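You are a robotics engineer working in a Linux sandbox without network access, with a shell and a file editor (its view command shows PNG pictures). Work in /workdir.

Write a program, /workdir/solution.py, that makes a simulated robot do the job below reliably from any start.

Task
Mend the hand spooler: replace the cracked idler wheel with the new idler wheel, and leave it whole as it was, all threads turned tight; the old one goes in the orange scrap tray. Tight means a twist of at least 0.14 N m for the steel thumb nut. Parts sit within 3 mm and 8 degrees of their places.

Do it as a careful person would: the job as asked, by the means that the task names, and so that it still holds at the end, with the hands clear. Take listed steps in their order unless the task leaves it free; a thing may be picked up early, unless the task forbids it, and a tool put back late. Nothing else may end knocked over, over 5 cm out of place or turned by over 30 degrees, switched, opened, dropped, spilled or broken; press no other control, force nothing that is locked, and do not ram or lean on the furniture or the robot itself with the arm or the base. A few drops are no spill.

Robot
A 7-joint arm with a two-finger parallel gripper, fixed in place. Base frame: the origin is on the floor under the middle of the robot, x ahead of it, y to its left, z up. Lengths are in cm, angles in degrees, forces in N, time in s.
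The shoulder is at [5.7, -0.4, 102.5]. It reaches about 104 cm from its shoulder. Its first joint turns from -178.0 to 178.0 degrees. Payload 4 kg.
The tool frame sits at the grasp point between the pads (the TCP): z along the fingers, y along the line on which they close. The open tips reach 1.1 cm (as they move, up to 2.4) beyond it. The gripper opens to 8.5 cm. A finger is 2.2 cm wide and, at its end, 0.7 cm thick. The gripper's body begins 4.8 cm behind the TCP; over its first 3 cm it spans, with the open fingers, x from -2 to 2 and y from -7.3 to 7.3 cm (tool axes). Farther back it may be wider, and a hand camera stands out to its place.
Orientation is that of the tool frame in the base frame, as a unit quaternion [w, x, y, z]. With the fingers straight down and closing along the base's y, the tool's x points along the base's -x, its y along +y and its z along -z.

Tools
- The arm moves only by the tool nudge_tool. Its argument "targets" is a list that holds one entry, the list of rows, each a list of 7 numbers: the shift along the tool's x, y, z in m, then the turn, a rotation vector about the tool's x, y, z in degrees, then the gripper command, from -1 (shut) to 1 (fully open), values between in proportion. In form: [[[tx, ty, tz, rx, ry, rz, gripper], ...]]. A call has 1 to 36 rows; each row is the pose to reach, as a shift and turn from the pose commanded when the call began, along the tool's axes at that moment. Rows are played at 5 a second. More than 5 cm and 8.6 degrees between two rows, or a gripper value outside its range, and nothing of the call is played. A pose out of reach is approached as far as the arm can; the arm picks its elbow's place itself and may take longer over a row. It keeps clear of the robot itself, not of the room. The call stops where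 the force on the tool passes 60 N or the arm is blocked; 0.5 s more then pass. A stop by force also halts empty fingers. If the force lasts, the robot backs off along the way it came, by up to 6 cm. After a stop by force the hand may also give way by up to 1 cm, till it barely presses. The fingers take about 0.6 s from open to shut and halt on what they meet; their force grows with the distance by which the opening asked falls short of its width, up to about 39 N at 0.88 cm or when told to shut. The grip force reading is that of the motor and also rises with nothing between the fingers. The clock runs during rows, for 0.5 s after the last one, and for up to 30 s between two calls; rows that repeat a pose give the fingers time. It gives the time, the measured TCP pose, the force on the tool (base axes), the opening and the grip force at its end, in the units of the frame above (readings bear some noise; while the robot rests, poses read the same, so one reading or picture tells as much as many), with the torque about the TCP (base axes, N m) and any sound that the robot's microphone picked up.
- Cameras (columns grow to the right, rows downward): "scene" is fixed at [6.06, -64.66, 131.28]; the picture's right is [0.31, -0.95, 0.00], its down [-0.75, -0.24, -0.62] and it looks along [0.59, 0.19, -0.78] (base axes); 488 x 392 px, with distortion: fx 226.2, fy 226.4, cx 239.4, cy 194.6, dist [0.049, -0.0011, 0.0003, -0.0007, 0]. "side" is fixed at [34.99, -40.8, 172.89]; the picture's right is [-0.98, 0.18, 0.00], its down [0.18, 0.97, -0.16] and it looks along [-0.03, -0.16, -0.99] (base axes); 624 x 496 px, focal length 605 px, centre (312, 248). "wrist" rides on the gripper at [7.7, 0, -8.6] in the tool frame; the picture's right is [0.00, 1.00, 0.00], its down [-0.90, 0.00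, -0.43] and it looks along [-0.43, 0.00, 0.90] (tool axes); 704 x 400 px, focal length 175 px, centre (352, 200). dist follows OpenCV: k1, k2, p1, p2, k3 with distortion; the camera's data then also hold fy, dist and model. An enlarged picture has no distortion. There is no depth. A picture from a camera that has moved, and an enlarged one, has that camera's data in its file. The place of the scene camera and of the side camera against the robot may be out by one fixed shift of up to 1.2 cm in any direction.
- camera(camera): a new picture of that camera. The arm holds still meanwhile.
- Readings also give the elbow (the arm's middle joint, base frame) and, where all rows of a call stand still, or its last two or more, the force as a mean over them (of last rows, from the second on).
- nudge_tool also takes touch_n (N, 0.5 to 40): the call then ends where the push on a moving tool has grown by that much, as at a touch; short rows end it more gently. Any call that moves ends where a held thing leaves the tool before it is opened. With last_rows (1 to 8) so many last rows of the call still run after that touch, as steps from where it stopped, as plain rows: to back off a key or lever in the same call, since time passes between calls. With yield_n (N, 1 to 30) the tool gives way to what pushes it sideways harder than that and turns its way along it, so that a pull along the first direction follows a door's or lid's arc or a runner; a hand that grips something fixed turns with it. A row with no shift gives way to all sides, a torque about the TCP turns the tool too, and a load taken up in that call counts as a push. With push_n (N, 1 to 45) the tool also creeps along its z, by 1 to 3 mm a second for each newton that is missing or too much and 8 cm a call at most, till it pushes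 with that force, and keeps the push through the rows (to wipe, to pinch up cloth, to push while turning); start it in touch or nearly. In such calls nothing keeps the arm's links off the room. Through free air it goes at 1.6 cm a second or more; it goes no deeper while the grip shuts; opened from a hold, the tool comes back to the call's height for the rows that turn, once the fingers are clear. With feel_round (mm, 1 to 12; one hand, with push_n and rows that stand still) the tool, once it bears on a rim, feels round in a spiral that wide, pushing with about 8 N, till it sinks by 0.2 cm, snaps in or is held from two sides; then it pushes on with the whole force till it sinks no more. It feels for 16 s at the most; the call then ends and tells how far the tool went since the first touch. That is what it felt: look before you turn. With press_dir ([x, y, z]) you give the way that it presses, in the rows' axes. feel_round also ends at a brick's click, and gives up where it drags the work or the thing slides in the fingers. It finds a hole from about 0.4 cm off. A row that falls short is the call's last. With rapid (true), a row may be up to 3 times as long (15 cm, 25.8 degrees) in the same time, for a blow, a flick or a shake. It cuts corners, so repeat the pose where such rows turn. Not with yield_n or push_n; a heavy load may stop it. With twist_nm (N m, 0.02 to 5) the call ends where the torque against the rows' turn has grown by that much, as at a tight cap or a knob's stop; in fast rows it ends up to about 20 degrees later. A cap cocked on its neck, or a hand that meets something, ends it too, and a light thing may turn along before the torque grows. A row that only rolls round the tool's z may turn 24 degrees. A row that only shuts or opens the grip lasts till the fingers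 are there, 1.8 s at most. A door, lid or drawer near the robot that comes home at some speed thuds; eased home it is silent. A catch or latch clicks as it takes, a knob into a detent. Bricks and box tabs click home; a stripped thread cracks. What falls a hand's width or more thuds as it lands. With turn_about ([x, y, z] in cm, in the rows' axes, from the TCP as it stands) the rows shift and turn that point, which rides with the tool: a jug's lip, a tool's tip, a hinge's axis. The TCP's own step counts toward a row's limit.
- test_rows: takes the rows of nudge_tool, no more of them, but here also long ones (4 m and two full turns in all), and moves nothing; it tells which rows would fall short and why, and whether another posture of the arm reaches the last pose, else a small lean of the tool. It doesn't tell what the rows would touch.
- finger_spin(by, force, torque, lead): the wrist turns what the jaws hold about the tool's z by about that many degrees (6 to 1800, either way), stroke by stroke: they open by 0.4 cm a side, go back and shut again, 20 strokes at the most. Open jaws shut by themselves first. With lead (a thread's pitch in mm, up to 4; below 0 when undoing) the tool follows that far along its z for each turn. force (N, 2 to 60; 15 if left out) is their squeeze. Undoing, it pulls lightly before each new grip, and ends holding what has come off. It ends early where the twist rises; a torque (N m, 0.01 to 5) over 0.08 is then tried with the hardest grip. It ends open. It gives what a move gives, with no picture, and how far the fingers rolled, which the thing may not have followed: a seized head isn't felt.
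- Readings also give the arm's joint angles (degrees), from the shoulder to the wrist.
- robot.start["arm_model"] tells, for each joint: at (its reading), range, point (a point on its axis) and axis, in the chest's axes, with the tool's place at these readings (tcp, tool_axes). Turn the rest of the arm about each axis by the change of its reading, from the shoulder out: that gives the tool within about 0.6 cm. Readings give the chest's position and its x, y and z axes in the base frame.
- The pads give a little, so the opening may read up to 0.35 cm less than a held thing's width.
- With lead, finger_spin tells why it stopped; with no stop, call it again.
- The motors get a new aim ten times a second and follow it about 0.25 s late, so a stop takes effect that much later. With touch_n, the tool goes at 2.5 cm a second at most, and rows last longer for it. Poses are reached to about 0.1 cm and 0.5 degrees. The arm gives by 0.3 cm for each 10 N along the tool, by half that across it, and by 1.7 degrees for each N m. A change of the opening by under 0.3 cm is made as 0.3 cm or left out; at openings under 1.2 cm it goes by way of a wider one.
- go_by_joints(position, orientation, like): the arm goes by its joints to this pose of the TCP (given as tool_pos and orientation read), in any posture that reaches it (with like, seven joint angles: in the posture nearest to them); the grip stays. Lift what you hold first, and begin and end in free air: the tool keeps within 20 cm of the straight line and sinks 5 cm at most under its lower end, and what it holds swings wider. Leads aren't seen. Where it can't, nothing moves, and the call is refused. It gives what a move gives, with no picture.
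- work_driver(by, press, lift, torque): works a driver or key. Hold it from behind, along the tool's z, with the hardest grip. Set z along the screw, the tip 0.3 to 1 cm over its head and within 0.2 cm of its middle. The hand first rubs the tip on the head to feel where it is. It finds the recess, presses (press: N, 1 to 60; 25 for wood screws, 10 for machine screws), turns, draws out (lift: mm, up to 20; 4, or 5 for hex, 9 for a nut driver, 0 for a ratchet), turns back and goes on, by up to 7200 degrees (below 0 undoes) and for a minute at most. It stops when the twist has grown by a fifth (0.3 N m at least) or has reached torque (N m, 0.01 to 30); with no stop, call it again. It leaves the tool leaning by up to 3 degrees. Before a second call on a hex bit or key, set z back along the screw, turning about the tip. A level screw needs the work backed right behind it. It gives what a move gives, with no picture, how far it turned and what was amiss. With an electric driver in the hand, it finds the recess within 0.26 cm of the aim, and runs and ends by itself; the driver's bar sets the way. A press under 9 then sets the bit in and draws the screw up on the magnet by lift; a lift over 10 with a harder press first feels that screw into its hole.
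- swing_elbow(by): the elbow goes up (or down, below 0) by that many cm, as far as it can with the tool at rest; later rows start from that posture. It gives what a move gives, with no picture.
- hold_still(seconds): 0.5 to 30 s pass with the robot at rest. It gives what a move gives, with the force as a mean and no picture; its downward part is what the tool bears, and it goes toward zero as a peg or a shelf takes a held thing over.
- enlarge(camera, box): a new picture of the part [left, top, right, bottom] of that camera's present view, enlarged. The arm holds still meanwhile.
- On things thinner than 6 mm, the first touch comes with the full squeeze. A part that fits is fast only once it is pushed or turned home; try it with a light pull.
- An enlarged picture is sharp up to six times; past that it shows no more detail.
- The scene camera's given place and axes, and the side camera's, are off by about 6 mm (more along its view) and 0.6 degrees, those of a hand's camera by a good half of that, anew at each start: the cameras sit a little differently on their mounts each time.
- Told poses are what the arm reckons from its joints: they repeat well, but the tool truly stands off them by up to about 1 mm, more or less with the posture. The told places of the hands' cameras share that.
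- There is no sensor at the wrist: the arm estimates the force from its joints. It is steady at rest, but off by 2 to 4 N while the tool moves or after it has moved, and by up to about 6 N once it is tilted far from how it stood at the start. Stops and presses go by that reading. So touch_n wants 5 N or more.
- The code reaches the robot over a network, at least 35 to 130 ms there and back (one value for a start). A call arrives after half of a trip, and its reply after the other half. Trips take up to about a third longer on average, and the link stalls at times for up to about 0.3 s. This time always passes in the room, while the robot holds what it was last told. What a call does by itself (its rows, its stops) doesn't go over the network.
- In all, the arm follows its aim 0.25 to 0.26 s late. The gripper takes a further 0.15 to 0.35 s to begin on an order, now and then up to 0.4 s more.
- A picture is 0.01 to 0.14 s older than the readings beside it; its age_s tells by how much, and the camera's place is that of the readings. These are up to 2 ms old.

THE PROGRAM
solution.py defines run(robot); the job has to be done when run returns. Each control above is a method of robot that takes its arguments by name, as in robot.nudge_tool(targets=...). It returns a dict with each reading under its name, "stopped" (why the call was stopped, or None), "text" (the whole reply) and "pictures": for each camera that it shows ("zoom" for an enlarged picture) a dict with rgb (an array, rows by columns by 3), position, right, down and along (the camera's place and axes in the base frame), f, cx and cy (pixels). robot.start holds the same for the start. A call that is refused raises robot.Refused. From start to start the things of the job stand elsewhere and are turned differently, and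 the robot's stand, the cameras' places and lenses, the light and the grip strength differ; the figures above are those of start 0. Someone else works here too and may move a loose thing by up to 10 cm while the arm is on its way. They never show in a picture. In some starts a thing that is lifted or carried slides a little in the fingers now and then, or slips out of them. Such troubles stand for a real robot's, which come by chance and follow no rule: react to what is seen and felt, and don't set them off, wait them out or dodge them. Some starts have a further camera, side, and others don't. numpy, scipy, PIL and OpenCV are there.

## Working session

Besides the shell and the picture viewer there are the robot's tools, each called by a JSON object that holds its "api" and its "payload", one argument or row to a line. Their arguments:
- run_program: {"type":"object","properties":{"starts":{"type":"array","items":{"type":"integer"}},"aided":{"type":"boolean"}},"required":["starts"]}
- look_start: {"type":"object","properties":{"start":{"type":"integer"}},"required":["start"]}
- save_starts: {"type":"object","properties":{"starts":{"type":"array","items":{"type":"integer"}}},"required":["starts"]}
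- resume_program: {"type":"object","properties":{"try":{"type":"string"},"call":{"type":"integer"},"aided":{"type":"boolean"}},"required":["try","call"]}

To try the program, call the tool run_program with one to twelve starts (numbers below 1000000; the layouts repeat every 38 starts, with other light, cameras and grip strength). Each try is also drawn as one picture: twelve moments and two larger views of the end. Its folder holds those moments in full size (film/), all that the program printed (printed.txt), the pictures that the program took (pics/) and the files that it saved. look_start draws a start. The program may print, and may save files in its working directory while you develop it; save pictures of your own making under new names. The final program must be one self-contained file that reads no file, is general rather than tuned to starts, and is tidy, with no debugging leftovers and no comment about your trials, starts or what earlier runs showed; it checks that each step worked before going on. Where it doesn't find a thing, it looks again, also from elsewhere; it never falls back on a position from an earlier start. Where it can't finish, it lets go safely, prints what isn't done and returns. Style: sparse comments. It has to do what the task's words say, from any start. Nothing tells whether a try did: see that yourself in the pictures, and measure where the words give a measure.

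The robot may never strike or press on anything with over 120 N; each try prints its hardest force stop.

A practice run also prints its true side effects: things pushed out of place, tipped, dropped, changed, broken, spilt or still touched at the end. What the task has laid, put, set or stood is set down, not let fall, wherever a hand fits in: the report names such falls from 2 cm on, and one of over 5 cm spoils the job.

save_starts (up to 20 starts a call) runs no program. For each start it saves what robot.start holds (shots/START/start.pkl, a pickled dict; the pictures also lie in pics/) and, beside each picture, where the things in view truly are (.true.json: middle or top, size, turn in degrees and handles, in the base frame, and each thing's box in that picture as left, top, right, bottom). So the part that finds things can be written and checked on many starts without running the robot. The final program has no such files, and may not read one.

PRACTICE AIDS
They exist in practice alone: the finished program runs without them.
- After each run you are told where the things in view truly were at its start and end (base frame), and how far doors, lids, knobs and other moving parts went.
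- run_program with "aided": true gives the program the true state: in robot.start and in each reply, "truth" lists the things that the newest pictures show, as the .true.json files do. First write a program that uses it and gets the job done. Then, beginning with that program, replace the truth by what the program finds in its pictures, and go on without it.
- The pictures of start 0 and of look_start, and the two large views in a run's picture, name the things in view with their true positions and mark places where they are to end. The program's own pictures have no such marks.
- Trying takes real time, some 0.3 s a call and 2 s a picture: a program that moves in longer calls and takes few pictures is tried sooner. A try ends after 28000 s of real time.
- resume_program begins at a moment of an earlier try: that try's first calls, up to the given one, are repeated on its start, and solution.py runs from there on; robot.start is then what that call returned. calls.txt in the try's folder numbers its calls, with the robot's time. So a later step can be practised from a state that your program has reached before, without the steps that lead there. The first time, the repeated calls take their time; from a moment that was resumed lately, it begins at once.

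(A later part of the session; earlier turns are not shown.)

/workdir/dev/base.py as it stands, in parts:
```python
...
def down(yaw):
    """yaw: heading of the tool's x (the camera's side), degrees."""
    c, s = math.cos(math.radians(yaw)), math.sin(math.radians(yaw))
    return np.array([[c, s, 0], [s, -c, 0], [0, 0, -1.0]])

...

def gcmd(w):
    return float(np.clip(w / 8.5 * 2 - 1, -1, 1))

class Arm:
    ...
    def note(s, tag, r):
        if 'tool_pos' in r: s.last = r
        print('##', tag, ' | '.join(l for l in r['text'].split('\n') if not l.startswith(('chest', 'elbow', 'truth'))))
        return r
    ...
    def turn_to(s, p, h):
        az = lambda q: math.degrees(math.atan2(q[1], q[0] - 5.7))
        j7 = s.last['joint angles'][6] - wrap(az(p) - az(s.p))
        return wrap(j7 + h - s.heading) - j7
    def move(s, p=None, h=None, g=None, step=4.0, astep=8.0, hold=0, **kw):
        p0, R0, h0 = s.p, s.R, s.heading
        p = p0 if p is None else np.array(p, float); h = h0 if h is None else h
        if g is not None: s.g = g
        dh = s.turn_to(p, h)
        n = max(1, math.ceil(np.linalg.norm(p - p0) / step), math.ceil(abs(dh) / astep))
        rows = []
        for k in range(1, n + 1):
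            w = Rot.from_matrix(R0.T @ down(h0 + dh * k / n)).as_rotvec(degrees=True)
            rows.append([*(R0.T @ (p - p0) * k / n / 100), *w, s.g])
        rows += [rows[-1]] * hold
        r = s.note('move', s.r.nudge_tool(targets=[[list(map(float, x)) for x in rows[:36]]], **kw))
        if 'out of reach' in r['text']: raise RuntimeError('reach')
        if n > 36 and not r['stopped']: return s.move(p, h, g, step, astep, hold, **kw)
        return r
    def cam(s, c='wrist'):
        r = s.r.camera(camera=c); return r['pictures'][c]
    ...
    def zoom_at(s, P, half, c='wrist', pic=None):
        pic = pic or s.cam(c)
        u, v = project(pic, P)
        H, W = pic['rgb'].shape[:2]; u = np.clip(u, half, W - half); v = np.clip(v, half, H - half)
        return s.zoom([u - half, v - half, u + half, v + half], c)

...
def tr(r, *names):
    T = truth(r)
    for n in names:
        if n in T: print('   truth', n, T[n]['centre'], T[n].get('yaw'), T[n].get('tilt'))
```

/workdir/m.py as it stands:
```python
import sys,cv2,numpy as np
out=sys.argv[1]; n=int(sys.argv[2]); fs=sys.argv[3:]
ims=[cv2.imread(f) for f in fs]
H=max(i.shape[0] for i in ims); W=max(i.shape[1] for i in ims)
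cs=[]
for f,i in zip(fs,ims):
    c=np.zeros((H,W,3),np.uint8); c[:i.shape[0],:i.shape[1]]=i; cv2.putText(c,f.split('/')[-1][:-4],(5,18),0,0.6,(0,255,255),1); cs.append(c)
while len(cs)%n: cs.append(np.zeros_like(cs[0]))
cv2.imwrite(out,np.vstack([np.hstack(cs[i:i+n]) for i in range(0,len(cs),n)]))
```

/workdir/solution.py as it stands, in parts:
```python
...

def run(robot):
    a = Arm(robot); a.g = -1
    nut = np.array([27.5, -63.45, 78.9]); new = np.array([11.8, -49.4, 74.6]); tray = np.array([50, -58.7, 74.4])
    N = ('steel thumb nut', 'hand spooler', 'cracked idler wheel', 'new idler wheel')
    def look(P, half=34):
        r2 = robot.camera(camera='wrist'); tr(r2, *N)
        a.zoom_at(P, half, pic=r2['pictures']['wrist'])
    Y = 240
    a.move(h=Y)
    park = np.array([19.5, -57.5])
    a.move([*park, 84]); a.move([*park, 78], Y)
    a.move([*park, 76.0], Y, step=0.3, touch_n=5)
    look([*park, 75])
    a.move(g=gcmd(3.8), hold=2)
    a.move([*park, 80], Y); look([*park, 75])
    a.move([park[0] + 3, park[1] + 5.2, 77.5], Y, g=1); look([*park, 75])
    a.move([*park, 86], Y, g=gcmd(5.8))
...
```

{"api": "resume_program", "payload": {
  "try": "006_start0",
  "call": 32,
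  "aided": true
}}

```text
start 0: the program crashed; ended at 251 s after 26 calls; force stops 0; side effects: hw worn is still touched; picture: runs/008_start0/film.png
truly, at the start (base frame, cm): hand spooler middle [28.4, -61.9, 76.4], turned -120.0 degrees; new idler wheel middle [11.8, -49.4, 74.6], turned -13.0 degrees; steel thumb nut middle [27.5, -63.4, 78.9], turned -120.0 degrees; cracked idler wheel middle [27.5, -63.4, 77.4], turned -120.0 degrees; tray top [50.0, -58.7, 74.4], turned 180.0 degrees; crank wheel middle [30.7, -57.9, 77.4], turned to 0.0 degrees (shut 0.0, open 360.0); orange scrap tray middle [50.0, -58.7, 75.0], turned 180.0 degrees; bobbin pulley middle [25.8, -66.5, 77.5], turned to 0.0 degrees (shut 0.0, open 360.0)
truly, at the end (base frame, cm): hand spooler middle [28.4, -61.9, 76.4], turned -120.0 degrees; new idler wheel middle [11.8, -49.4, 74.6], turned -13.0 degrees; steel thumb nut middle [19.6, -57.5, 74.8], turned 60.0 degrees; cracked idler wheel middle [47.2, -59.1, 85.2], turned -120.0 degrees; tray top [50.0, -58.7, 74.4], turned 180.0 degrees; orange scrap tray middle [50.0, -58.7, 75.0], turned 180.0 degrees; crank wheel middle [30.7, -57.9, 77.4], turned to 0.0 degrees (shut 0.0, open 360.0); bobbin pulley middle [25.8, -66.5, 77.5], turned to -0.0 degrees (shut 0.0, open 360.0); hand spooler leaflet middle [36.1, -91.1, 87.3], turned 166.0 degrees
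truly, parts that move: crank wheel turns from 0 (shut) to 360 (open) degrees: 0 at the start, 0 to 0 on the way, 0 at the end; bobbin pulley turns from 0 (shut) to 360 (open) degrees: 0 at the start, 0 to 0 on the way, -0 at the end
ruth new idler wheel [11.8, -49.4, 74.6] -13.0 0
## move clock: 243.8 | tool_pos: [27.45, -63.47, 79.19] | orientation: [0.002, -0.498, 0.867, 0.001] | force: [-2.9, 1.0, -0.4] | mean force: [-2.07, 0.46, -0.04] | moment: [-0.03, 0.17, 0.15] | grip_width: 4.41 | finger_force: 38.7 | joint angles: [-64.8, 64.1, 19.5, 47.6, -18.7, 70.9, -40.2] | joints allow a turn about the tool's z of: [150.0, -240.0]
## move clock: 246.4 | tool_pos: [27.63, -63.53, 82.04] | orientation: [0.0, -0.501, 0.866, -0.001] | force: [0.4, -0.8, -1.0] | moment: [-0.13, 0.09, 0.0] | grip_width: 4.41 | finger_force: 38.4 | joint angles: [-64.7, 62.2, 19.8, 46.2, -18.2, 73.8, -40.5] | joints allow a turn about the tool's z of: [150.0, -240.0]
   truth steel thumb nut [19.6, -57.5, 74.8] 60.0 0
   truth hand spooler [28.4, -61.9, 76.4] -120.0 0
   truth cracked idler wheel [27.7, -63.5, 80.3] -120.0 1
   truth new idler wheel [11.8, -49.4, 74.6] -13.0 0
## move clock: 247.5 | tool_pos: [27.48, -63.35, 86.97] | orientation: [0.0, -0.501, 0.866, 0.0] | force: [-1.2, -1.0, -0.5] | moment: [-0.05, 0.08, -0.01] | grip_width: 4.41 | finger_force: 38.8 | joint angles: [-65.0, 59.5, 20.2, 42.9, -17.6, 79.8, -41.1] | joints allow a turn about the tool's z of: [140.0, -230.0]
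   truth steel thumb nut [19.6, -57.5, 74.8] 60.0 0
   truth hand spooler [28.4, -61.9, 76.4] -120.0 0
   truth cracked idler wheel [27.6, -63.4, 85.2] -120.0 1
   truth new idler wheel [11.8, -49.4, 74.6] -13.0 0
## move clock: 250.9 | tool_pos: [47.09, -59.17, 86.98] | orientation: [-0.001, -0.5, 0.866, -0.003] | force: [0.2, -0.6, -0.5] | moment: [-0.1, 0.13, 0.12] | grip_width: 4.41 | finger_force: 39.1 | joint angles: [-54.8, 76.6, 22.6, 2.1, -22.3, 101.0, -64.3] | out of reach, approached as far as the arm can: row 6 (row 6: joint 4 at its end (1 is at the shoulder); short by 3.0 cm and 0.0 degrees) | joints allow a turn about the tool's z of: [110.0, -230.0]
Traceback (most recent call last):
  File "solution.py", line 100, in run
    a.move([*tray[:2], 87], Y); a.move([*tray[:2], 78], Y);
    ~~~~~~^^^^^^^^^^^^^^^^^^^^
  File "solution.py", line 50, in move
    if 'out of reach' in r['text']: raise RuntimeError('reach')
                                    ^^^^^^^^^^^^^^^^^^^^^^^^^^^
RuntimeError: reach
```

```bash
cd /workdir; cut -c1-330 runs/008_start0/printed.txt | sed -e 's/joints allow a turn about the tool.s z of: [^|]*//' -e 's/orientation: //' -e 's/joint angles/J/' | awk '!/truth/ || !seen[$0]++'
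```

```text
## move clock: 229.8 | tool_pos: [27.42, -63.4, 85.97] | [0.0, -0.501, 0.866, -0.001] | force: [-1.0, 0.4, 0.4] | moment: [-0.13, -0.05, -0.04] | grip_width: 2.52 | finger_force: 38.8 | J: [-65.1, 59.7, 19.5, 44.1, -17.1, 78.0, -41.1] | 
## move clock: 231.1 | tool_pos: [19.51, -57.39, 84.02] | [-0.001, -0.501, 0.865, 0.0] | force: [-1.1, -2.1, -0.5] | moment: [0.04, -0.1, 0.15] | grip_width: 2.52 | finger_force: 38.5 | J: [-67.2, 49.2, 19.2, 71.3, -16.3, 62.0, -31.9] | 
## move clock: 232.0 | tool_pos: [19.53, -57.56, 77.99] | [0.0, -0.501, 0.865, -0.001] | force: [-0.8, -1.9, 0.3] | moment: [0.06, 0.19, 0.1] | grip_width: 2.52 | finger_force: 39.3 | J: [-67.7, 54.0, 18.1, 73.5, -17.9, 55.1, -30.8] | 
## move clock: 233.9 | tool_pos: [19.52, -57.5, 76.78] | [0.0, -0.499, 0.866, 0.002] | force: [-1.0, 0.6, 1.6] | moment: [-0.3, -0.31, 0.41] | grip_width: 2.52 | finger_force: 38.7 | J: [-67.7, 55.2, 18.1, 73.4, -18.2, 54.4, -31.0] | | stopped in 
   truth steel thumb nut [19.6, -57.5, 74.9] 60.0 1
   truth hand spooler [28.4, -61.9, 76.4] -120.0 0
   truth cracked idler wheel [27.5, -63.5, 77.4] -120.0 0
   truth new idler wheel [11.8, -49.4, 74.6] -13.0 0
## move clock: 235.2 | tool_pos: [19.52, -57.5, 76.77] | [0.0, -0.499, 0.866, 0.002] | force: [-1.0, 0.5, 1.3] | mean force: [-1.01, 0.44, 1.28] | moment: [-0.3, -0.34, 0.4] | grip_width: 3.75 | finger_force: 0.1 | J: [-67.7, 55.2, 18.1, 73.5, -18.2, 54.4, -31.0] | joints allow a turn about the tool's z o
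## move clock: 236.1 | tool_pos: [19.5, -57.54, 80.08] | [-0.001, -0.499, 0.866, -0.002] | force: [-0.8, -1.2, -0.7] | moment: [-0.16, 0.12, 0.07] | grip_width: 3.75 | finger_force: 0.1 | J: [-67.4, 52.2, 18.7, 73.2, -17.6, 57.1, -31.3] | 
   truth steel thumb nut [19.6, -57.5, 74.8] 60.0 0
## move clock: 237.6 | tool_pos: [22.48, -52.26, 77.4] | [0.001, -0.499, 0.866, -0.002] | force: [-1.3, -1.0, 0.6] | moment: [0.02, 0.03, 0.06] | grip_width: 8.49 | finger_force: 0.1 | J: [-62.5, 49.9, 18.0, 84.7, -18.7, 48.3, -33.1] | 
## move clock: 238.9 | tool_pos: [19.44, -57.53, 86.01] | [0.003, -0.499, 0.866, 0.004] | force: [-1.1, -0.9, -1.8] | moment: [0.05, -0.02, 0.24] | grip_width: 5.79 | finger_force: 0.1 | J: [-67.2, 48.4, 20.1, 69.0, -16.5, 65.8, -32.2] | 
## move clock: 240.1 | tool_pos: [27.61, -63.4, 86.04] | [-0.004, -0.503, 0.864, 0.002] | force: [-0.6, -1.8, -1.0] | moment: [0.01, 0.04, 0.06] | grip_width: 5.79 | finger_force: 0.0 | J: [-64.5, 60.1, 20.4, 43.3, -17.4, 78.8, -41.0] | 
## move clock: 242.0 | tool_pos: [27.5, -63.47, 79.19] | [0.0, -0.499, 0.866, -0.004] | force: [-0.8, -1.5, -0.1] | moment: [0.0, 0.09, 0.16] | grip_width: 5.79 | finger_force: 0.1 | J: [-64.6, 63.5, 19.5, 48.8, -18.7, 69.7, -40.0] | 
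## move clock: 243.8 | tool_pos: [27.45, -63.47, 79.19] | [0.002, -0.498, 0.867, 0.001] | force: [-2.9, 1.0, -0.4] | mean force: [-2.07, 0.46, -0.04] | moment: [-0.03, 0.17, 0.15] | grip_width: 4.41 | finger_force: 38.7 | J: [-64.8, 64.1, 19.5, 47.6, -18.7, 70.9, -40.2] | joints allow a turn about the too
## move clock: 246.4 | tool_pos: [27.63, -63.53, 82.04] | [0.0, -0.501, 0.866, -0.001] | force: [0.4, -0.8, -1.0] | moment: [-0.13, 0.09, 0.0] | grip_width: 4.41 | finger_force: 38.4 | J: [-64.7, 62.2, 19.8, 46.2, -18.2, 73.8, -40.5] | 
   truth cracked idler wheel [27.7, -63.5, 80.3] -120.0 1
## move clock: 247.5 | tool_pos: [27.48, -63.35, 86.97] | [0.0, -0.501, 0.866, 0.0] | force: [-1.2, -1.0, -0.5] | moment: [-0.05, 0.08, -0.01] | grip_width: 4.41 | finger_force: 38.8 | J: [-65.0, 59.5, 20.2, 42.9, -17.6, 79.8, -41.1] | 
   truth cracked idler wheel [27.6, -63.4, 85.2] -120.0 1
## move clock: 250.9 | tool_pos: [47.09, -59.17, 86.98] | [-0.001, -0.5, 0.866, -0.003] | force: [0.2, -0.6, -0.5] | moment: [-0.1, 0.13, 0.12] | grip_width: 4.41 | finger_force: 39.1 | J: [-54.8, 76.6, 22.6, 2.1, -22.3, 101.0, -64.3] | out of reach, approached as far as the arm can: row 6 (row 6: joint 4
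Traceback (most recent call last):
  File "solution.py", line 100, in run
    a.move([*tray[:2], 87], Y); a.move([*tray[:2], 78], Y);
    ~~~~~~^^^^^^^^^^^^^^^^^^^^
  File "solution.py", line 50, in move
    if 'out of reach' in r['text']: raise RuntimeError('reach')
                                    ^^^^^^^^^^^^^^^^^^^^^^^^^^^
RuntimeError: reach
```

```bash
cd /workdir; python3 - <<'E'
s=open('dev/base.py').read()
i=s.index("    def move("); j=s.index("    def cam(")
s=s[:i]+'''    def move(s, p=None, h=None, g=None, step=4.0, astep=7.0, hold=0, **kw):
        p0, R0, h0 = s.p, s.R, s.heading
        p = p0 if p is None else np.array(p, float); h = h0 if h is None else h
        if g is not None: s.g = g
        dh = s.turn_to(p, h)
        n = max(1, math.ceil(np.linalg.norm(p - p0) / step), math.ceil(abs(dh) / astep))
        rows = []
        for k in range(1, n + 1):
            w = Rot.from_matrix(R0.T @ lean(p0 + (p - p0) * k / n) @ down(h0 + dh * k / n)).as_rotvec(degrees=True)
            rows.append([*(R0.T @ (p - p0) * k / n / 100), *w, s.g])
        rows += [rows[-1]] * hold
        r = s.note('move', s.r.nudge_tool(targets=[[list(map(float, x)) for x in rows[:36]]], **kw))
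        if 'out of reach' in r['text']: raise RuntimeError('reach')
        if n > 36 and not r['stopped']: return s.move(p, h, g, step, astep, hold, **kw)
        return r
'''+s[j:]
s=s.replace("def gcmd","""def lean(p):
    d = np.array(p) - [6, 0, 102.5]; r = math.hypot(d[0], d[1])
    for a in np.radians(np.arange(0, 40, 0.25)):
        if math.hypot(r - 31 * math.sin(a), d[2] + 31 * math.cos(a)) < 71.3: break
    return Rot.from_rotvec(np.array([d[1], -d[0], 0]) / r * a).as_matrix()

def gcmd""")
open('dev/base.py','w').write(s)
t=open('solution.py').read()
t=t[t.index('def run('):]
i=t.index("    a.move(h=Y)"); j=t.index("    a.move([*tray[:2], 87], Y); a.move([*tray[:2], 78]")
t=t[:i]+"    park = np.array([19.55, -57.5])\n"+t[j:]
open('solution.py','w').write(s+'\n'+t)
E
cat > pr.sh <<'E'
cut -c1-520 $1/printed.txt | sed -e 's/joints allow a turn about the tool.s z of: [^|]*//' -e 's/orientation: //' -e 's/joint angles: [^|]*//' -e 's/## move clock: //' -e 's/tool_pos: //' -e 's/the commanded pose now.*//' | awk '!/truth/ || !seen[$0]++'
E
tail -3 runs/008_start0/calls.txt; wc -l runs/008_start0/calls.txt
```

```text
56 247.5 s camera
57 247.6 s enlarge
58 250.9 s nudge_tool
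58 runs/008_start0/calls.txt
```

{"api": "resume_program", "payload": {
  "try": "008_start0",
  "call": 57,
  "aided": true
}}

```text
start 0: the program ran to its end; ended at 284 s after 48 calls; force stops 0; side effects: hw nut is still touched; picture: runs/009_start0/film.png
truly, at the start (base frame, cm): hand spooler middle [28.4, -61.9, 76.4], turned -120.0 degrees; new idler wheel middle [11.8, -49.4, 74.6], turned -13.0 degrees; steel thumb nut middle [27.5, -63.4, 78.9], turned -120.0 degrees; cracked idler wheel middle [27.5, -63.4, 77.4], turned -120.0 degrees; tray top [50.0, -58.7, 74.4], turned 180.0 degrees; crank wheel middle [30.7, -57.9, 77.4], turned to 0.0 degrees (shut 0.0, open 360.0); orange scrap tray middle [50.0, -58.7, 75.0], turned 180.0 degrees; bobbin pulley middle [25.8, -66.5, 77.5], turned to 0.0 degrees (shut 0.0, open 360.0)
truly, at the end (base frame, cm): hand spooler middle [28.4, -61.9, 76.4], turned -120.0 degrees; new idler wheel middle [27.5, -63.4, 77.4], turned -13.0 degrees; steel thumb nut middle [27.5, -63.5, 79.5], turned 60.0 degrees; cracked idler wheel middle [50.2, -58.8, 75.0], turned -119.0 degrees; tray top [50.0, -58.7, 74.4], turned 180.0 degrees; bobbin pulley middle [25.8, -66.5, 77.5], turned to -0.0 degrees (shut 0.0, open 360.0); crank wheel middle [30.7, -57.9, 77.4], turned to 0.0 degrees (shut 0.0, open 360.0); orange scrap tray middle [50.0, -58.7, 75.0], turned 180.0 degrees; hand spooler leaflet middle [36.1, -91.1, 87.3], turned 166.0 degrees; lace roof middle [-8.5, -63.7, 77.3], turned -90.0 degrees; lace spire middle [-9.0, -49.7, 78.9], turned 180.0 degrees
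truly, parts that move: crank wheel turns from 0 (shut) to 360 (open) degrees: 0 at the start, 0 to 0 on the way, 0 at the end; bobbin pulley turns from 0 (shut) to 360 (open) degrees: 0 at the start, 0 to 0 on the way, -0 at the end
5.1, 18.8, 73.6, -19.0, 54.4, -30.1] | joints allow a turn about the tool's z of: [170.0, -250.0]
## move clock: 277.6 | tool_pos: [19.47, -57.51, 76.89] | orientation: [0.0, -0.501, 0.866, 0.001] | force: [0.6, -0.5, 0.7] | mean force: [0.61, -0.45, 0.76] | moment: [0.05, 0.34, 0.3] | grip_width: 2.52 | finger_force: 38.7 | joint angles: [-67.4, 55.1, 18.8, 73.7, -19.0, 54.3, -30.1] | joints allow a turn about the tool's z of: [170.0, -250.0]
   truth steel thumb nut [19.6, -57.5, 74.9] 60.0 0
   truth hand spooler [28.4, -61.9, 76.4] -120.0 0
   truth cracked idler wheel [50.2, -58.8, 75.0] -119.0 0
   truth new idler wheel [27.5, -63.4, 77.4] -13.0 0
## move clock: 278.9 | tool_pos: [19.64, -57.48, 84.99] | orientation: [0.0, -0.501, 0.866, 0.001] | force: [-1.8, -1.5, 0.7] | moment: [0.03, -0.1, 0.11] | grip_width: 2.52 | finger_force: 38.9 | joint angles: [-66.6, 48.8, 20.6, 70.3, -17.1, 63.9, -31.7] | joints allow a turn about the tool's z of: [160.0, -250.0]
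## move clock: 280.2 | tool_pos: [27.46, -63.52, 85.1] | orientation: [0.0, -0.5, 0.866, 0.0] | force: [0.2, 0.4, -1.4] | moment: [-0.32, 0.24, 0.12] | grip_width: 2.52 | finger_force: 38.9 | joint angles: [-64.8, 60.6, 20.7, 44.1, -18.4, 77.6, -40.6] | joints allow a turn about the tool's z of: [140.0, -240.0]
   truth steel thumb nut [27.6, -63.5, 83.1] 60.0 0
   truth hand spooler [28.4, -61.9, 76.4] -120.0 0
   truth cracked idler wheel [50.2, -58.8, 75.0] -119.0 0
   truth new idler wheel [27.5, -63.4, 77.4] -13.0 0
## move clock: 281.2 | tool_pos: [27.55, -63.42, 82.28] | orientation: [0.0, -0.5, 0.866, 0.0] | force: [0.0, -1.0, -0.5] | moment: [0.08, 0.15, 0.21] | grip_width: 2.52 | finger_force: 38.6 | joint angles: [-64.5, 62.0, 20.4, 46.3, -18.7, 74.1, -40.3] | joints allow a turn about the tool's z of: [150.0, -240.0]
## move clock: 283.5 | tool_pos: [27.42, -63.47, 81.54] | orientation: [0.0, -0.5, 0.866, 0.0] | force: [-0.2, -2.5, 1.4] | moment: [0.12, 0.28, 0.28] | grip_width: 2.52 | finger_force: 38.7 | joint angles: [-64.6, 62.4, 20.3, 46.8, -18.8, 73.2, -40.1] | joints allow a turn about the tool's z of: [150.0, -240.0] | stopped in row 9: the force on the tool changed by as much as was asked; the commanded pose now lies on the row's line, as far along as the tool got
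   truth steel thumb nut [27.5, -63.5, 79.5] 60.0 0
   truth hand spooler [28.4, -61.9, 76.4] -120.0 0
   truth cracked idler wheel [50.2, -58.8, 75.0] -119.0 0
   truth new idler wheel [27.5, -63.4, 77.4] -13.0 0
```

```bash
cd /workdir; sh pr.sh runs/009_start0 | head -60; cd runs/009_start0/pics;  F=($(ls *zoom.png)); G=($(ls ../../008_start0/pics/*zoom.png)); python3 ../../../m.py /workdir/v/a.png 3 ${G[1]} ${G[2]} ${G[3]} ${G[5]} ${F[@]}
```

```text
249.3 | [50.09, -58.71, 86.95] | [0.007, -0.498, 0.865, -0.06] | force: [-0.2, -1.4, -0.5] | moment: [0.05, 0.19, 0.04] | grip_width: 4.41 | finger_force: 38.6 | | 
250.7 | [49.92, -58.67, 78.03] | [0.006, -0.499, 0.866, -0.039] | force: [-0.4, -0.2, -1.3] | moment: [-0.2, 0.12, 0.12] | grip_width: 4.41 | finger_force: 39.1 | | 
252.5 | [50.04, -58.73, 76.96] | [0.002, -0.499, 0.866, -0.037] | force: [-1.8, -0.4, 0.1] | moment: [-0.13, -0.02, 0.36] | grip_width: 4.41 | finger_force: 38.8 | | | stopped in row 7: the force on the tool changed by as much as was asked; 
253.7 | [49.96, -58.72, 76.94] | [0.006, -0.499, 0.866, -0.039] | force: [1.0, -0.7, -1.1] | mean force: [1.02, -0.87, -1.17] | moment: [-0.09, 0.31, 0.14] | grip_width: 5.55 | finger_force: 0.0 | | 
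255.0 | [50.04, -58.74, 87.06] | [0.007, -0.502, 0.862, -0.061] | force: [0.1, -1.2, 0.1] | moment: [-0.03, 0.21, 0.16] | grip_width: 5.55 | finger_force: 0.0 | | 
   truth steel thumb nut [19.6, -57.5, 74.8] 60.0 0
   truth hand spooler [28.4, -61.9, 76.4] -120.0 0
   truth cracked idler wheel [50.2, -58.8, 75.0] -119.0 0
   truth new idler wheel [11.8, -49.4, 74.6] -13.0 0
256.8 | [27.49, -63.32, 86.9] | [0.001, -0.498, 0.867, -0.001] | force: [1.0, -0.8, 0.0] | moment: [0.02, 0.13, 0.05] | grip_width: 5.55 | finger_force: 0.0 | | 
257.7 | [27.47, -63.56, 83.31] | [-0.001, -0.501, 0.866, 0.0] | force: [-0.3, -0.7, 1.9] | moment: [0.01, 0.1, -0.01] | grip_width: 5.55 | finger_force: 0.2 | | 
258.6 | [27.41, -63.3, 86.7] | [0.0, -0.5, 0.866, 0.003] | force: [-1.0, 0.0, -0.2] | moment: [-0.32, 0.18, 0.19] | grip_width: 5.55 | finger_force: 0.2 | | 
260.4 | [11.8, -49.35, 86.91] | [-0.001, -0.501, 0.866, -0.004] | force: [-0.2, -0.7, 0.4] | moment: [0.03, 0.09, 0.25] | grip_width: 5.55 | finger_force: 0.1 | | 
262.1 | [11.9, -49.4, 76.36] | [0.0, -0.498, 0.867, 0.003] | force: [-0.6, -0.7, 1.3] | moment: [-0.05, 0.1, 0.12] | grip_width: 5.55 | finger_force: 0.0 | | 
263.9 | [11.88, -49.46, 76.41] | [0.003, -0.498, 0.867, -0.002] | force: [-0.3, -0.5, -0.9] | mean force: [-0.61, -0.82, -0.43] | moment: [-0.09, 0.05, 0.23] | grip_width: 4.41 | finger_force: 38.5 | | 
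   truth new idler wheel [11.9, -49.6, 74.6] -13.0 0
265.2 | [11.85, -49.35, 85.1] | [-0.001, -0.501, 0.866, 0.0] | force: [0.0, -1.7, -0.1] | moment: [0.02, 0.01, -0.12] | grip_width: 4.41 | finger_force: 38.6 | | 
267.1 | [27.46, -63.48, 84.9] | [0.0, -0.501, 0.866, 0.0] | force: [-0.9, -1.1, 0.4] | moment: [0.06, 0.36, -0.02] | grip_width: 4.41 | finger_force: 38.5 | | 
   truth new idler wheel [27.5, -63.6, 83.1] -13.0 0
268.1 | [27.46, -63.44, 81.46] | [0.0, -0.501, 0.866, 0.001] | force: [-0.5, -0.8, -1.0] | moment: [-0.11, 0.13, 0.13] | grip_width: 4.41 | finger_force: 38.6 | | 
   truth new idler wheel [27.5, -63.5, 79.6] -13.0 0
271.2 | [27.52, -63.49, 80.47] | [-0.001, -0.501, 0.866, -0.002] | force: [-0.9, -1.3, 1.0] | moment: [-0.27, -0.15, 0.23] | grip_width: 4.41 | finger_force: 38.7 | | | stopped in row 12: the force on the tool changed by as much as was asked; 
   truth new idler wheel [27.5, -63.6, 78.7] -13.0 0
272.5 | [27.52, -63.49, 80.46] | [0.0, -0.497, 0.868, 0.003] | force: [-0.3, -2.0, 0.1] | mean force: [-0.38, -1.98, 0.02] | moment: [0.06, 0.16, 0.14] | grip_width: 5.64 | finger_force: 0.0 | | 
273.4 | [27.42, -63.4, 86.09] | [0.0, -0.501, 0.866, -0.001] | force: [-1.0, -2.1, -0.7] | moment: [0.35, 0.08, -0.08] | grip_width: 5.64 | finger_force: 0.0 | | 
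   truth new idler wheel [27.5, -63.4, 77.4] -13.0 0
274.9 | [19.62, -57.48, 85.92] | [0.0, -0.501, 0.866, -0.001] | force: [-0.6, -2.0, -0.4] | moment: [0.18, 0.0, 0.17] | grip_width: 3.84 | finger_force: 0.0 | | 
276.4 | [19.47, -57.52, 76.88] | [0.0, -0.501, 0.866, 0.001] | force: [0.0, -0.5, 0.7] | moment: [-0.03, 0.29, 0.29] | grip_width: 3.84 | finger_force: 0.2 | | 
277.6 | [19.47, -57.51, 76.89] | [0.0, -0.501, 0.866, 0.001] | force: [0.6, -0.5, 0.7] | mean force: [0.61, -0.45, 0.76] | moment: [0.05, 0.34, 0.3] | grip_width: 2.52 | finger_force: 38.7 | | 
   truth steel thumb nut [19.6, -57.5, 74.9] 60.0 0
278.9 | [19.64, -57.48, 84.99] | [0.0, -0.501, 0.866, 0.001] | force: [-1.8, -1.5, 0.7] | moment: [0.03, -0.1, 0.11] | grip_width: 2.52 | finger_force: 38.9 | | 
280.2 | [27.46, -63.52, 85.1] | [0.0, -0.5, 0.866, 0.0] | force: [0.2, 0.4, -1.4] | moment: [-0.32, 0.24, 0.12] | grip_width: 2.52 | finger_force: 38.9 | | 
   truth steel thumb nut [27.6, -63.5, 83.1] 60.0 0
281.2 | [27.55, -63.42, 82.28] | [0.0, -0.5, 0.866, 0.0] | force: [0.0, -1.0, -0.5] | moment: [0.08, 0.15, 0.21] | grip_width: 2.52 | finger_force: 38.6 | | 
283.5 | [27.42, -63.47, 81.54] | [0.0, -0.5, 0.866, 0.0] | force: [-0.2, -2.5, 1.4] | moment: [0.12, 0.28, 0.28] | grip_width: 2.52 | finger_force: 38.7 | | | stopped in row 9: the force on the tool changed by as much as was asked; 
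   truth steel thumb nut [27.5, -63.5, 79.5] 60.0 0
```

View /workdir/v/a.png

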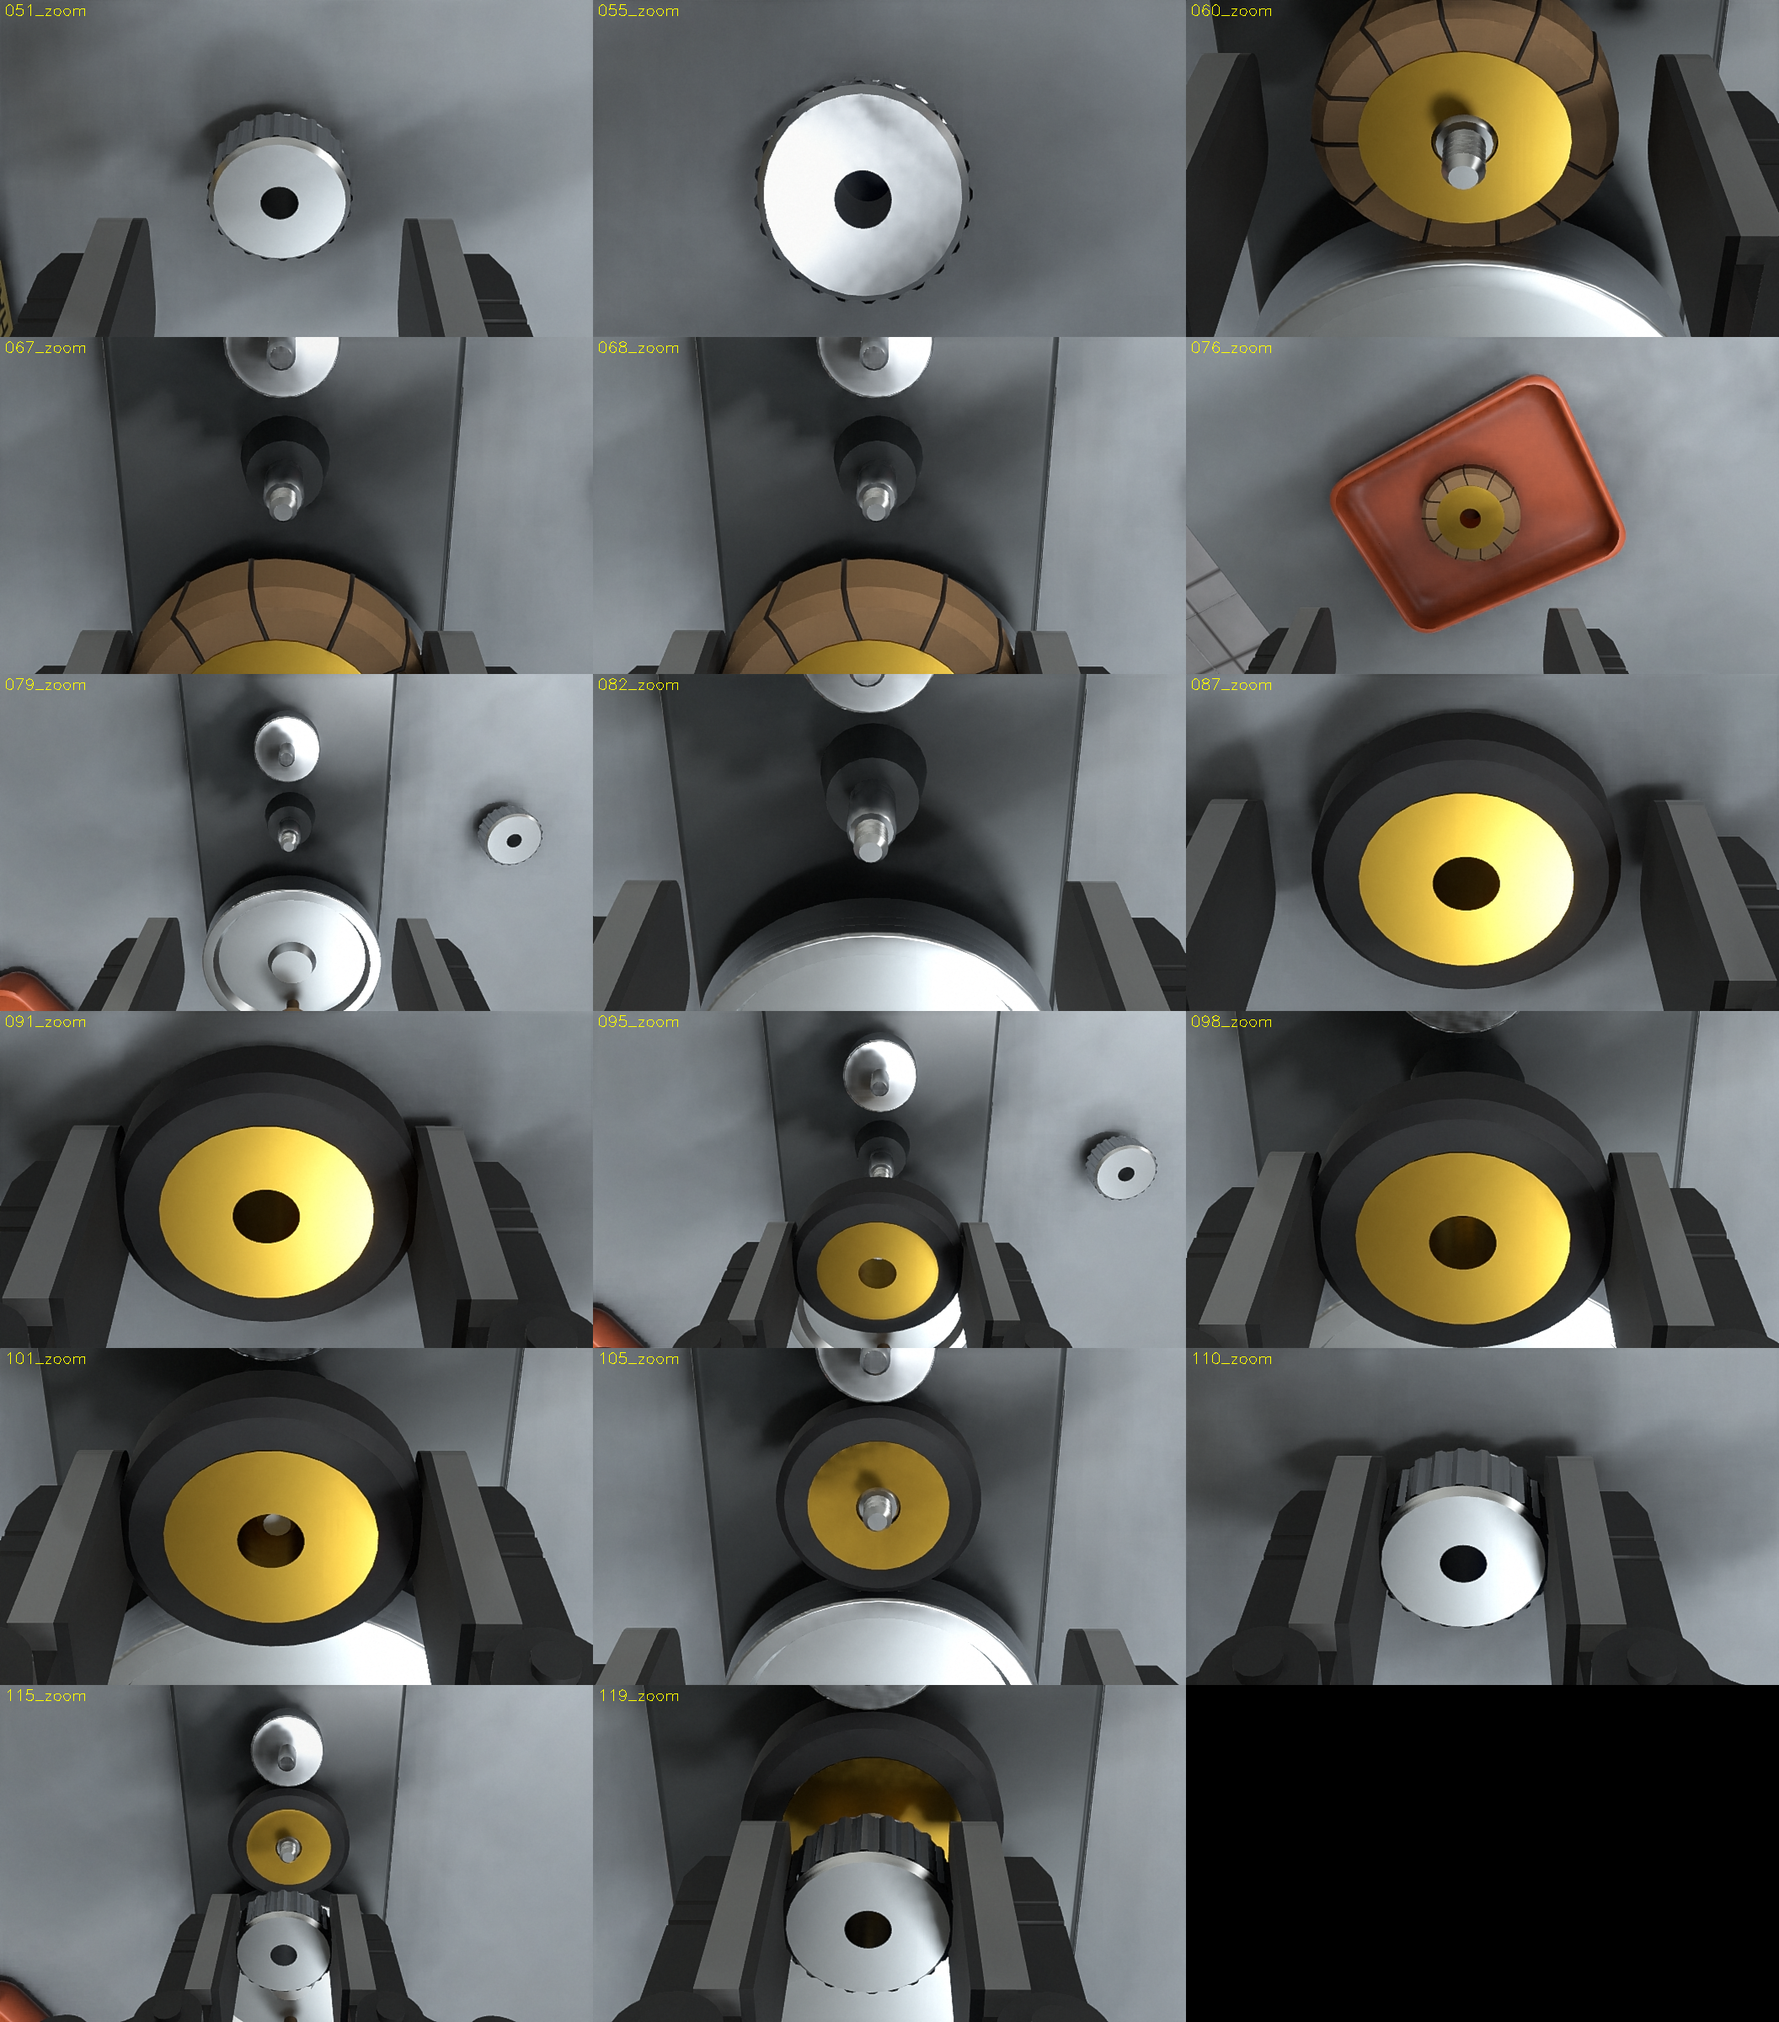

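```bash
cd /workdir; cat dev/base.py > solution.py; cat >> solution.py <<'E'

def run(robot):
    a = Arm(robot); a.g = -1
    nut = np.array([27.5, -63.45, 78.9])
    N = ('steel thumb nut', 'hand spooler')
    for i in range(5):
        r = a.note('spin', robot.finger_spin(by=720, force=20, torque=0.2, lead=1.0))
        r2 = robot.camera(camera='wrist'); tr(r2, *N)
        a.zoom_at(nut, 34, pic=r2['pictures']['wrist'])
        if r['stopped']: break
    a.g = gcmd(3.7)
    a.move([*nut[:2], 80.9], a.heading)
    a.move(g=-1, hold=3)
    for t in (0.15, 0.2, 0.25):
        r = a.note('twist', robot.nudge_tool(targets=[[[0, 0, 0, 0, 0, 1.0 * k, -1] for k in range(1, 16)]], twist_nm=t))
        a.note('hold', robot.hold_still(seconds=1))
        tr(robot.camera(camera='wrist'), *N)
        a.move(g=gcmd(3.7), hold=3)
        a.move(g=-1, hold=3)
    a.move(g=gcmd(3.7), hold=3)
    a.move([*nut[:2], 88], a.heading)
E
wc -l runs/009_start0/calls.txt
```

```text
105 runs/009_start0/calls.txt
```

{"api": "resume_program", "payload": {
  "try": "009_start0",
  "call": 105,
  "aided": true
}}

```text
start 0: the program ran to its end; ended at 493 s after 28 calls; force stops 0; side effects: none; picture: runs/010_start0/film.png
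truly, at the start (base frame, cm): hand spooler middle [28.4, -61.9, 76.4], turned -120.0 degrees; new idler wheel middle [11.8, -49.4, 74.6], turned -13.0 degrees; steel thumb nut middle [27.5, -63.4, 78.9], turned -120.0 degrees; cracked idler wheel middle [27.5, -63.4, 77.4], turned -120.0 degrees; tray top [50.0, -58.7, 74.4], turned 180.0 degrees; crank wheel middle [30.7, -57.9, 77.4], turned to 0.0 degrees (shut 0.0, open 360.0); orange scrap tray middle [50.0, -58.7, 75.0], turned 180.0 degrees; bobbin pulley middle [25.8, -66.5, 77.5], turned to 0.0 degrees (shut 0.0, open 360.0)
truly, at the end (base frame, cm): hand spooler middle [28.4, -61.9, 76.4], turned -120.0 degrees; new idler wheel middle [27.5, -63.5, 77.4], turned -13.0 degrees; steel thumb nut middle [27.5, -63.5, 78.9], turned 60.0 degrees; cracked idler wheel middle [50.2, -58.8, 75.0], turned -119.0 degrees; tray top [50.0, -58.7, 74.4], turned 180.0 degrees; bobbin pulley middle [25.8, -66.5, 77.5], turned to -0.0 degrees (shut 0.0, open 360.0); crank wheel middle [30.7, -57.9, 77.4], turned to 0.0 degrees (shut 0.0, open 360.0); orange scrap tray middle [50.0, -58.7, 75.0], turned 180.0 degrees; hand spooler leaflet middle [36.1, -91.1, 87.3], turned 166.0 degrees; lace roof middle [-8.5, -63.7, 77.3], turned -90.0 degrees; lace spire middle [-9.0, -49.7, 78.9], turned 180.0 degrees
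truly, parts that move: crank wheel turns from 0 (shut) to 360 (open) degrees: 0 at the start, 0 to 0 on the way, 0 at the end; bobbin pulley turns from 0 (shut) to 360 (open) degrees: 0 at the start, 0 to 0 on the way, -0 at the end
4, 80.99] | orientation: [0.0, -0.512, 0.859, -0.003] | force: [-0.5, -0.7, -0.6] | mean force: [-0.65, -0.59, -0.58] | moment: [0.0, 0.06, 0.19] | grip_width: 2.52 | finger_force: 38.8 | joint angles: [-65.4, 62.3, 17.7, 47.7, -16.6, 71.6, -39.3] | joints allow a turn about the tool's z of: [150.0, -240.0]
## twist clock: 486.6 | tool_pos: [27.4, -63.56, 80.98] | orientation: [0.0, -0.483, 0.875, -0.004] | force: [-1.4, -1.0, 0.2] | moment: [-0.06, -0.05, 0.26] | grip_width: 2.52 | finger_force: 38.8 | joint angles: [-65.1, 62.3, 18.5, 47.8, -17.3, 71.5, -42.8] | joints allow a turn about the tool's z of: [140.0, -240.0] | stopped in row 5: the torque grew by the amount asked; the commanded pose is now the measured one
## hold clock: 488.2 | tool_pos: [27.4, -63.56, 80.98] | orientation: [0.0, -0.483, 0.875, -0.004] | force: [-1.3, -0.8, 0.1] | mean force: [-1.36, -0.9, 0.13] | moment: [-0.04, -0.05, 0.22] | grip_width: 2.52 | finger_force: 39.0 | joint angles: [-65.1, 62.3, 18.4, 47.8, -17.3, 71.5, -42.8]
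   truth steel thumb nut [27.5, -63.5, 78.9] 60.0 0
   truth hand spooler [28.4, -61.9, 76.4] -120.0 0
## move clock: 489.6 | tool_pos: [27.41, -63.57, 81.0] | orientation: [0.001, -0.483, 0.875, 0.0] | force: [-0.3, -0.6, 0.5] | mean force: [-0.42, -0.68, 0.34] | moment: [0.07, 0.25, 0.02] | grip_width: 3.69 | finger_force: 0.0 | joint angles: [-65.3, 62.8, 18.5, 46.7, -17.2, 72.6, -43.0] | joints allow a turn about the tool's z of: [140.0, -240.0]
## move clock: 491.0 | tool_pos: [27.4, -63.56, 80.99] | orientation: [0.001, -0.483, 0.875, 0.0] | force: [-0.3, -0.6, 0.5] | mean force: [-0.38, -0.65, 0.53] | moment: [0.07, 0.24, 0.02] | grip_width: 2.52 | finger_force: 38.6 | joint angles: [-65.3, 62.8, 18.5, 46.7, -17.2, 72.7, -43.0] | joints allow a turn about the tool's z of: [140.0, -240.0]
## move clock: 492.3 | tool_pos: [27.4, -63.56, 80.99] | orientation: [0.001, -0.483, 0.875, 0.0] | force: [-0.4, -0.7, 0.6] | mean force: [-0.41, -0.68, 0.51] | moment: [0.07, 0.24, 0.03] | grip_width: 3.69 | finger_force: 0.0 | joint angles: [-65.3, 62.8, 18.5, 46.7, -17.2, 72.7, -43.0] | joints allow a turn about the tool's z of: [140.0, -240.0]
## move clock: 493.3 | tool_pos: [27.6, -63.38, 88.01] | orientation: [-0.004, -0.483, 0.875, 0.001] | force: [-1.3, -1.2, -0.5] | moment: [0.07, 0.02, 0.18] | grip_width: 3.69 | finger_force: 0.0 | joint angles: [-65.1, 59.1, 19.3, 41.4, -16.2, 81.3, -44.4] | joints allow a turn about the tool's z of: [140.0, -240.0]
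```

```bash
cd /workdir; sh pr.sh runs/010_start0 | head -60
```

```text
## spin clock: 342.8 | [27.51, -63.39, 81.24] | [-0.004, -0.494, 0.869, -0.007] | force: [-1.8, -1.5, -1.1] | mean force: [-1.68, -1.47, -1.02] | moment: [-0.03, -0.07, 0.01] | grip_width: 3.75 | finger_force: 0.0 | | fingers rolled: 720.0 | strokes: 6
   truth steel thumb nut [27.5, -63.5, 79.3] 59.0 0
   truth hand spooler [28.4, -61.9, 76.4] -120.0 0
## spin clock: 403.4 | [27.5, -63.43, 81.04] | [-0.003, -0.492, 0.87, -0.007] | force: [-1.1, 0.5, -0.5] | mean force: [-1.04, -0.09, -0.79] | moment: [-0.17, -0.05, 0.13] | grip_width: 3.75 | finger_force: 0.2 | | fingers rolled: 720.0 | strokes: 6
   truth steel thumb nut [27.5, -63.5, 79.1] 59.0 0
## spin clock: 470.5 | [27.49, -63.43, 80.81] | [-0.004, -0.546, 0.838, -0.012] | force: [-0.2, -0.9, -0.6] | mean force: [-0.14, -0.99, -0.47] | moment: [-0.1, 0.18, 0.18] | grip_width: 3.75 | finger_force: 0.1 | | fingers rolled: 682.0 | strokes: 7 | stopped: the twist at the wrist rose to the torque asked for
   truth steel thumb nut [27.5, -63.5, 78.9] 66.0 0
471.4 | [27.41, -63.48, 80.83] | [0.0, -0.545, 0.838, -0.001] | force: [0.9, -0.3, -0.7] | moment: [-0.17, 0.3, 0.2] | grip_width: 3.75 | finger_force: 0.0 | | 
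472.7 | [27.43, -63.54, 80.95] | [0.0, -0.545, 0.838, -0.001] | force: [0.2, -1.4, -0.7] | mean force: [-0.02, -1.09, -0.66] | moment: [-0.04, 0.17, 0.3] | grip_width: 2.52 | finger_force: 38.6 | | 
## twist clock: 474.9 | [27.42, -63.54, 80.95] | [0.0, -0.514, 0.858, 0.001] | force: [0.2, -1.9, -0.4] | moment: [0.19, 0.11, -0.01] | grip_width: 2.52 | finger_force: 38.8 | | | stopped in row 6: the torque grew by the amount asked; the commanded pose is now the measured one
## hold clock: 476.5 | [27.42, -63.54, 80.95] | [0.0, -0.514, 0.858, 0.001] | force: [-0.1, -1.5, -1.0] | mean force: [0.05, -1.69, -0.84] | moment: [0.2, 0.1, 0.0] | grip_width: 2.52 | finger_force: 38.9 | 
   truth steel thumb nut [27.5, -63.5, 78.9] 62.0 0
477.9 | [27.42, -63.55, 80.95] | [0.0, -0.514, 0.858, 0.001] | force: [-0.7, -0.5, -0.3] | mean force: [-0.65, -0.62, -0.42] | moment: [-0.02, 0.11, 0.11] | grip_width: 3.69 | finger_force: 0.0 | | 
479.2 | [27.42, -63.54, 80.95] | [0.0, -0.514, 0.858, 0.001] | force: [-0.9, -0.6, -0.6] | mean force: [-0.96, -0.63, -0.44] | moment: [-0.03, 0.08, 0.08] | grip_width: 2.52 | finger_force: 38.7 | | 
## twist clock: 480.3 | [27.42, -63.54, 80.95] | [0.0, -0.508, 0.862, 0.001] | force: [0.3, -1.0, -0.6] | moment: [-0.01, 0.07, -0.15] | grip_width: 2.52 | finger_force: 39.1 | | | stopped in row 3: the torque grew by the amount asked; the commanded pose is now the measured one
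## hold clock: 481.8 | [27.42, -63.54, 80.95] | [0.001, -0.508, 0.861, 0.002] | force: [0.3, -0.9, -0.6] | mean force: [0.29, -0.98, -0.54] | moment: [-0.01, 0.07, -0.13] | grip_width: 2.52 | finger_force: 38.3 | 
   truth steel thumb nut [27.5, -63.5, 78.9] 61.0 0
483.2 | [27.42, -63.54, 80.96] | [0.001, -0.512, 0.859, 0.002] | force: [-1.3, -1.7, -0.9] | mean force: [-1.2, -1.45, -0.91] | moment: [0.18, 0.03, -0.05] | grip_width: 3.69 | finger_force: 0.1 | | 
484.6 | [27.42, -63.54, 80.99] | [0.0, -0.512, 0.859, -0.003] | force: [-0.5, -0.7, -0.6] | mean force: [-0.65, -0.59, -0.58] | moment: [0.0, 0.06, 0.19] | grip_width: 2.52 | finger_force: 38.8 | | 
## twist clock: 486.6 | [27.4, -63.56, 80.98] | [0.0, -0.483, 0.875, -0.004] | force: [-1.4, -1.0, 0.2] | moment: [-0.06, -0.05, 0.26] | grip_width: 2.52 | finger_force: 38.8 | | | stopped in row 5: the torque grew by the amount asked; the commanded pose is now the measured one
## hold clock: 488.2 | [27.4, -63.56, 80.98] | [0.0, -0.483, 0.875, -0.004] | force: [-1.3, -0.8, 0.1] | mean force: [-1.36, -0.9, 0.13] | moment: [-0.04, -0.05, 0.22] | grip_width: 2.52 | finger_force: 39.0 | 
   truth steel thumb nut [27.5, -63.5, 78.9] 60.0 0
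489.6 | [27.41, -63.57, 81.0] | [0.001, -0.483, 0.875, 0.0] | force: [-0.3, -0.6, 0.5] | mean force: [-0.42, -0.68, 0.34] | moment: [0.07, 0.25, 0.02] | grip_width: 3.69 | finger_force: 0.0 | | 
491.0 | [27.4, -63.56, 80.99] | [0.001, -0.483, 0.875, 0.0] | force: [-0.3, -0.6, 0.5] | mean force: [-0.38, -0.65, 0.53] | moment: [0.07, 0.24, 0.02] | grip_width: 2.52 | finger_force: 38.6 | | 
492.3 | [27.4, -63.56, 80.99] | [0.001, -0.483, 0.875, 0.0] | force: [-0.4, -0.7, 0.6] | mean force: [-0.41, -0.68, 0.51] | moment: [0.07, 0.24, 0.03] | grip_width: 3.69 | finger_force: 0.0 | | 
493.3 | [27.6, -63.38, 88.01] | [-0.004, -0.483, 0.875, 0.001] | force: [-1.3, -1.2, -0.5] | moment: [0.07, 0.02, 0.18] | grip_width: 3.69 | finger_force: 0.0 | | 
```

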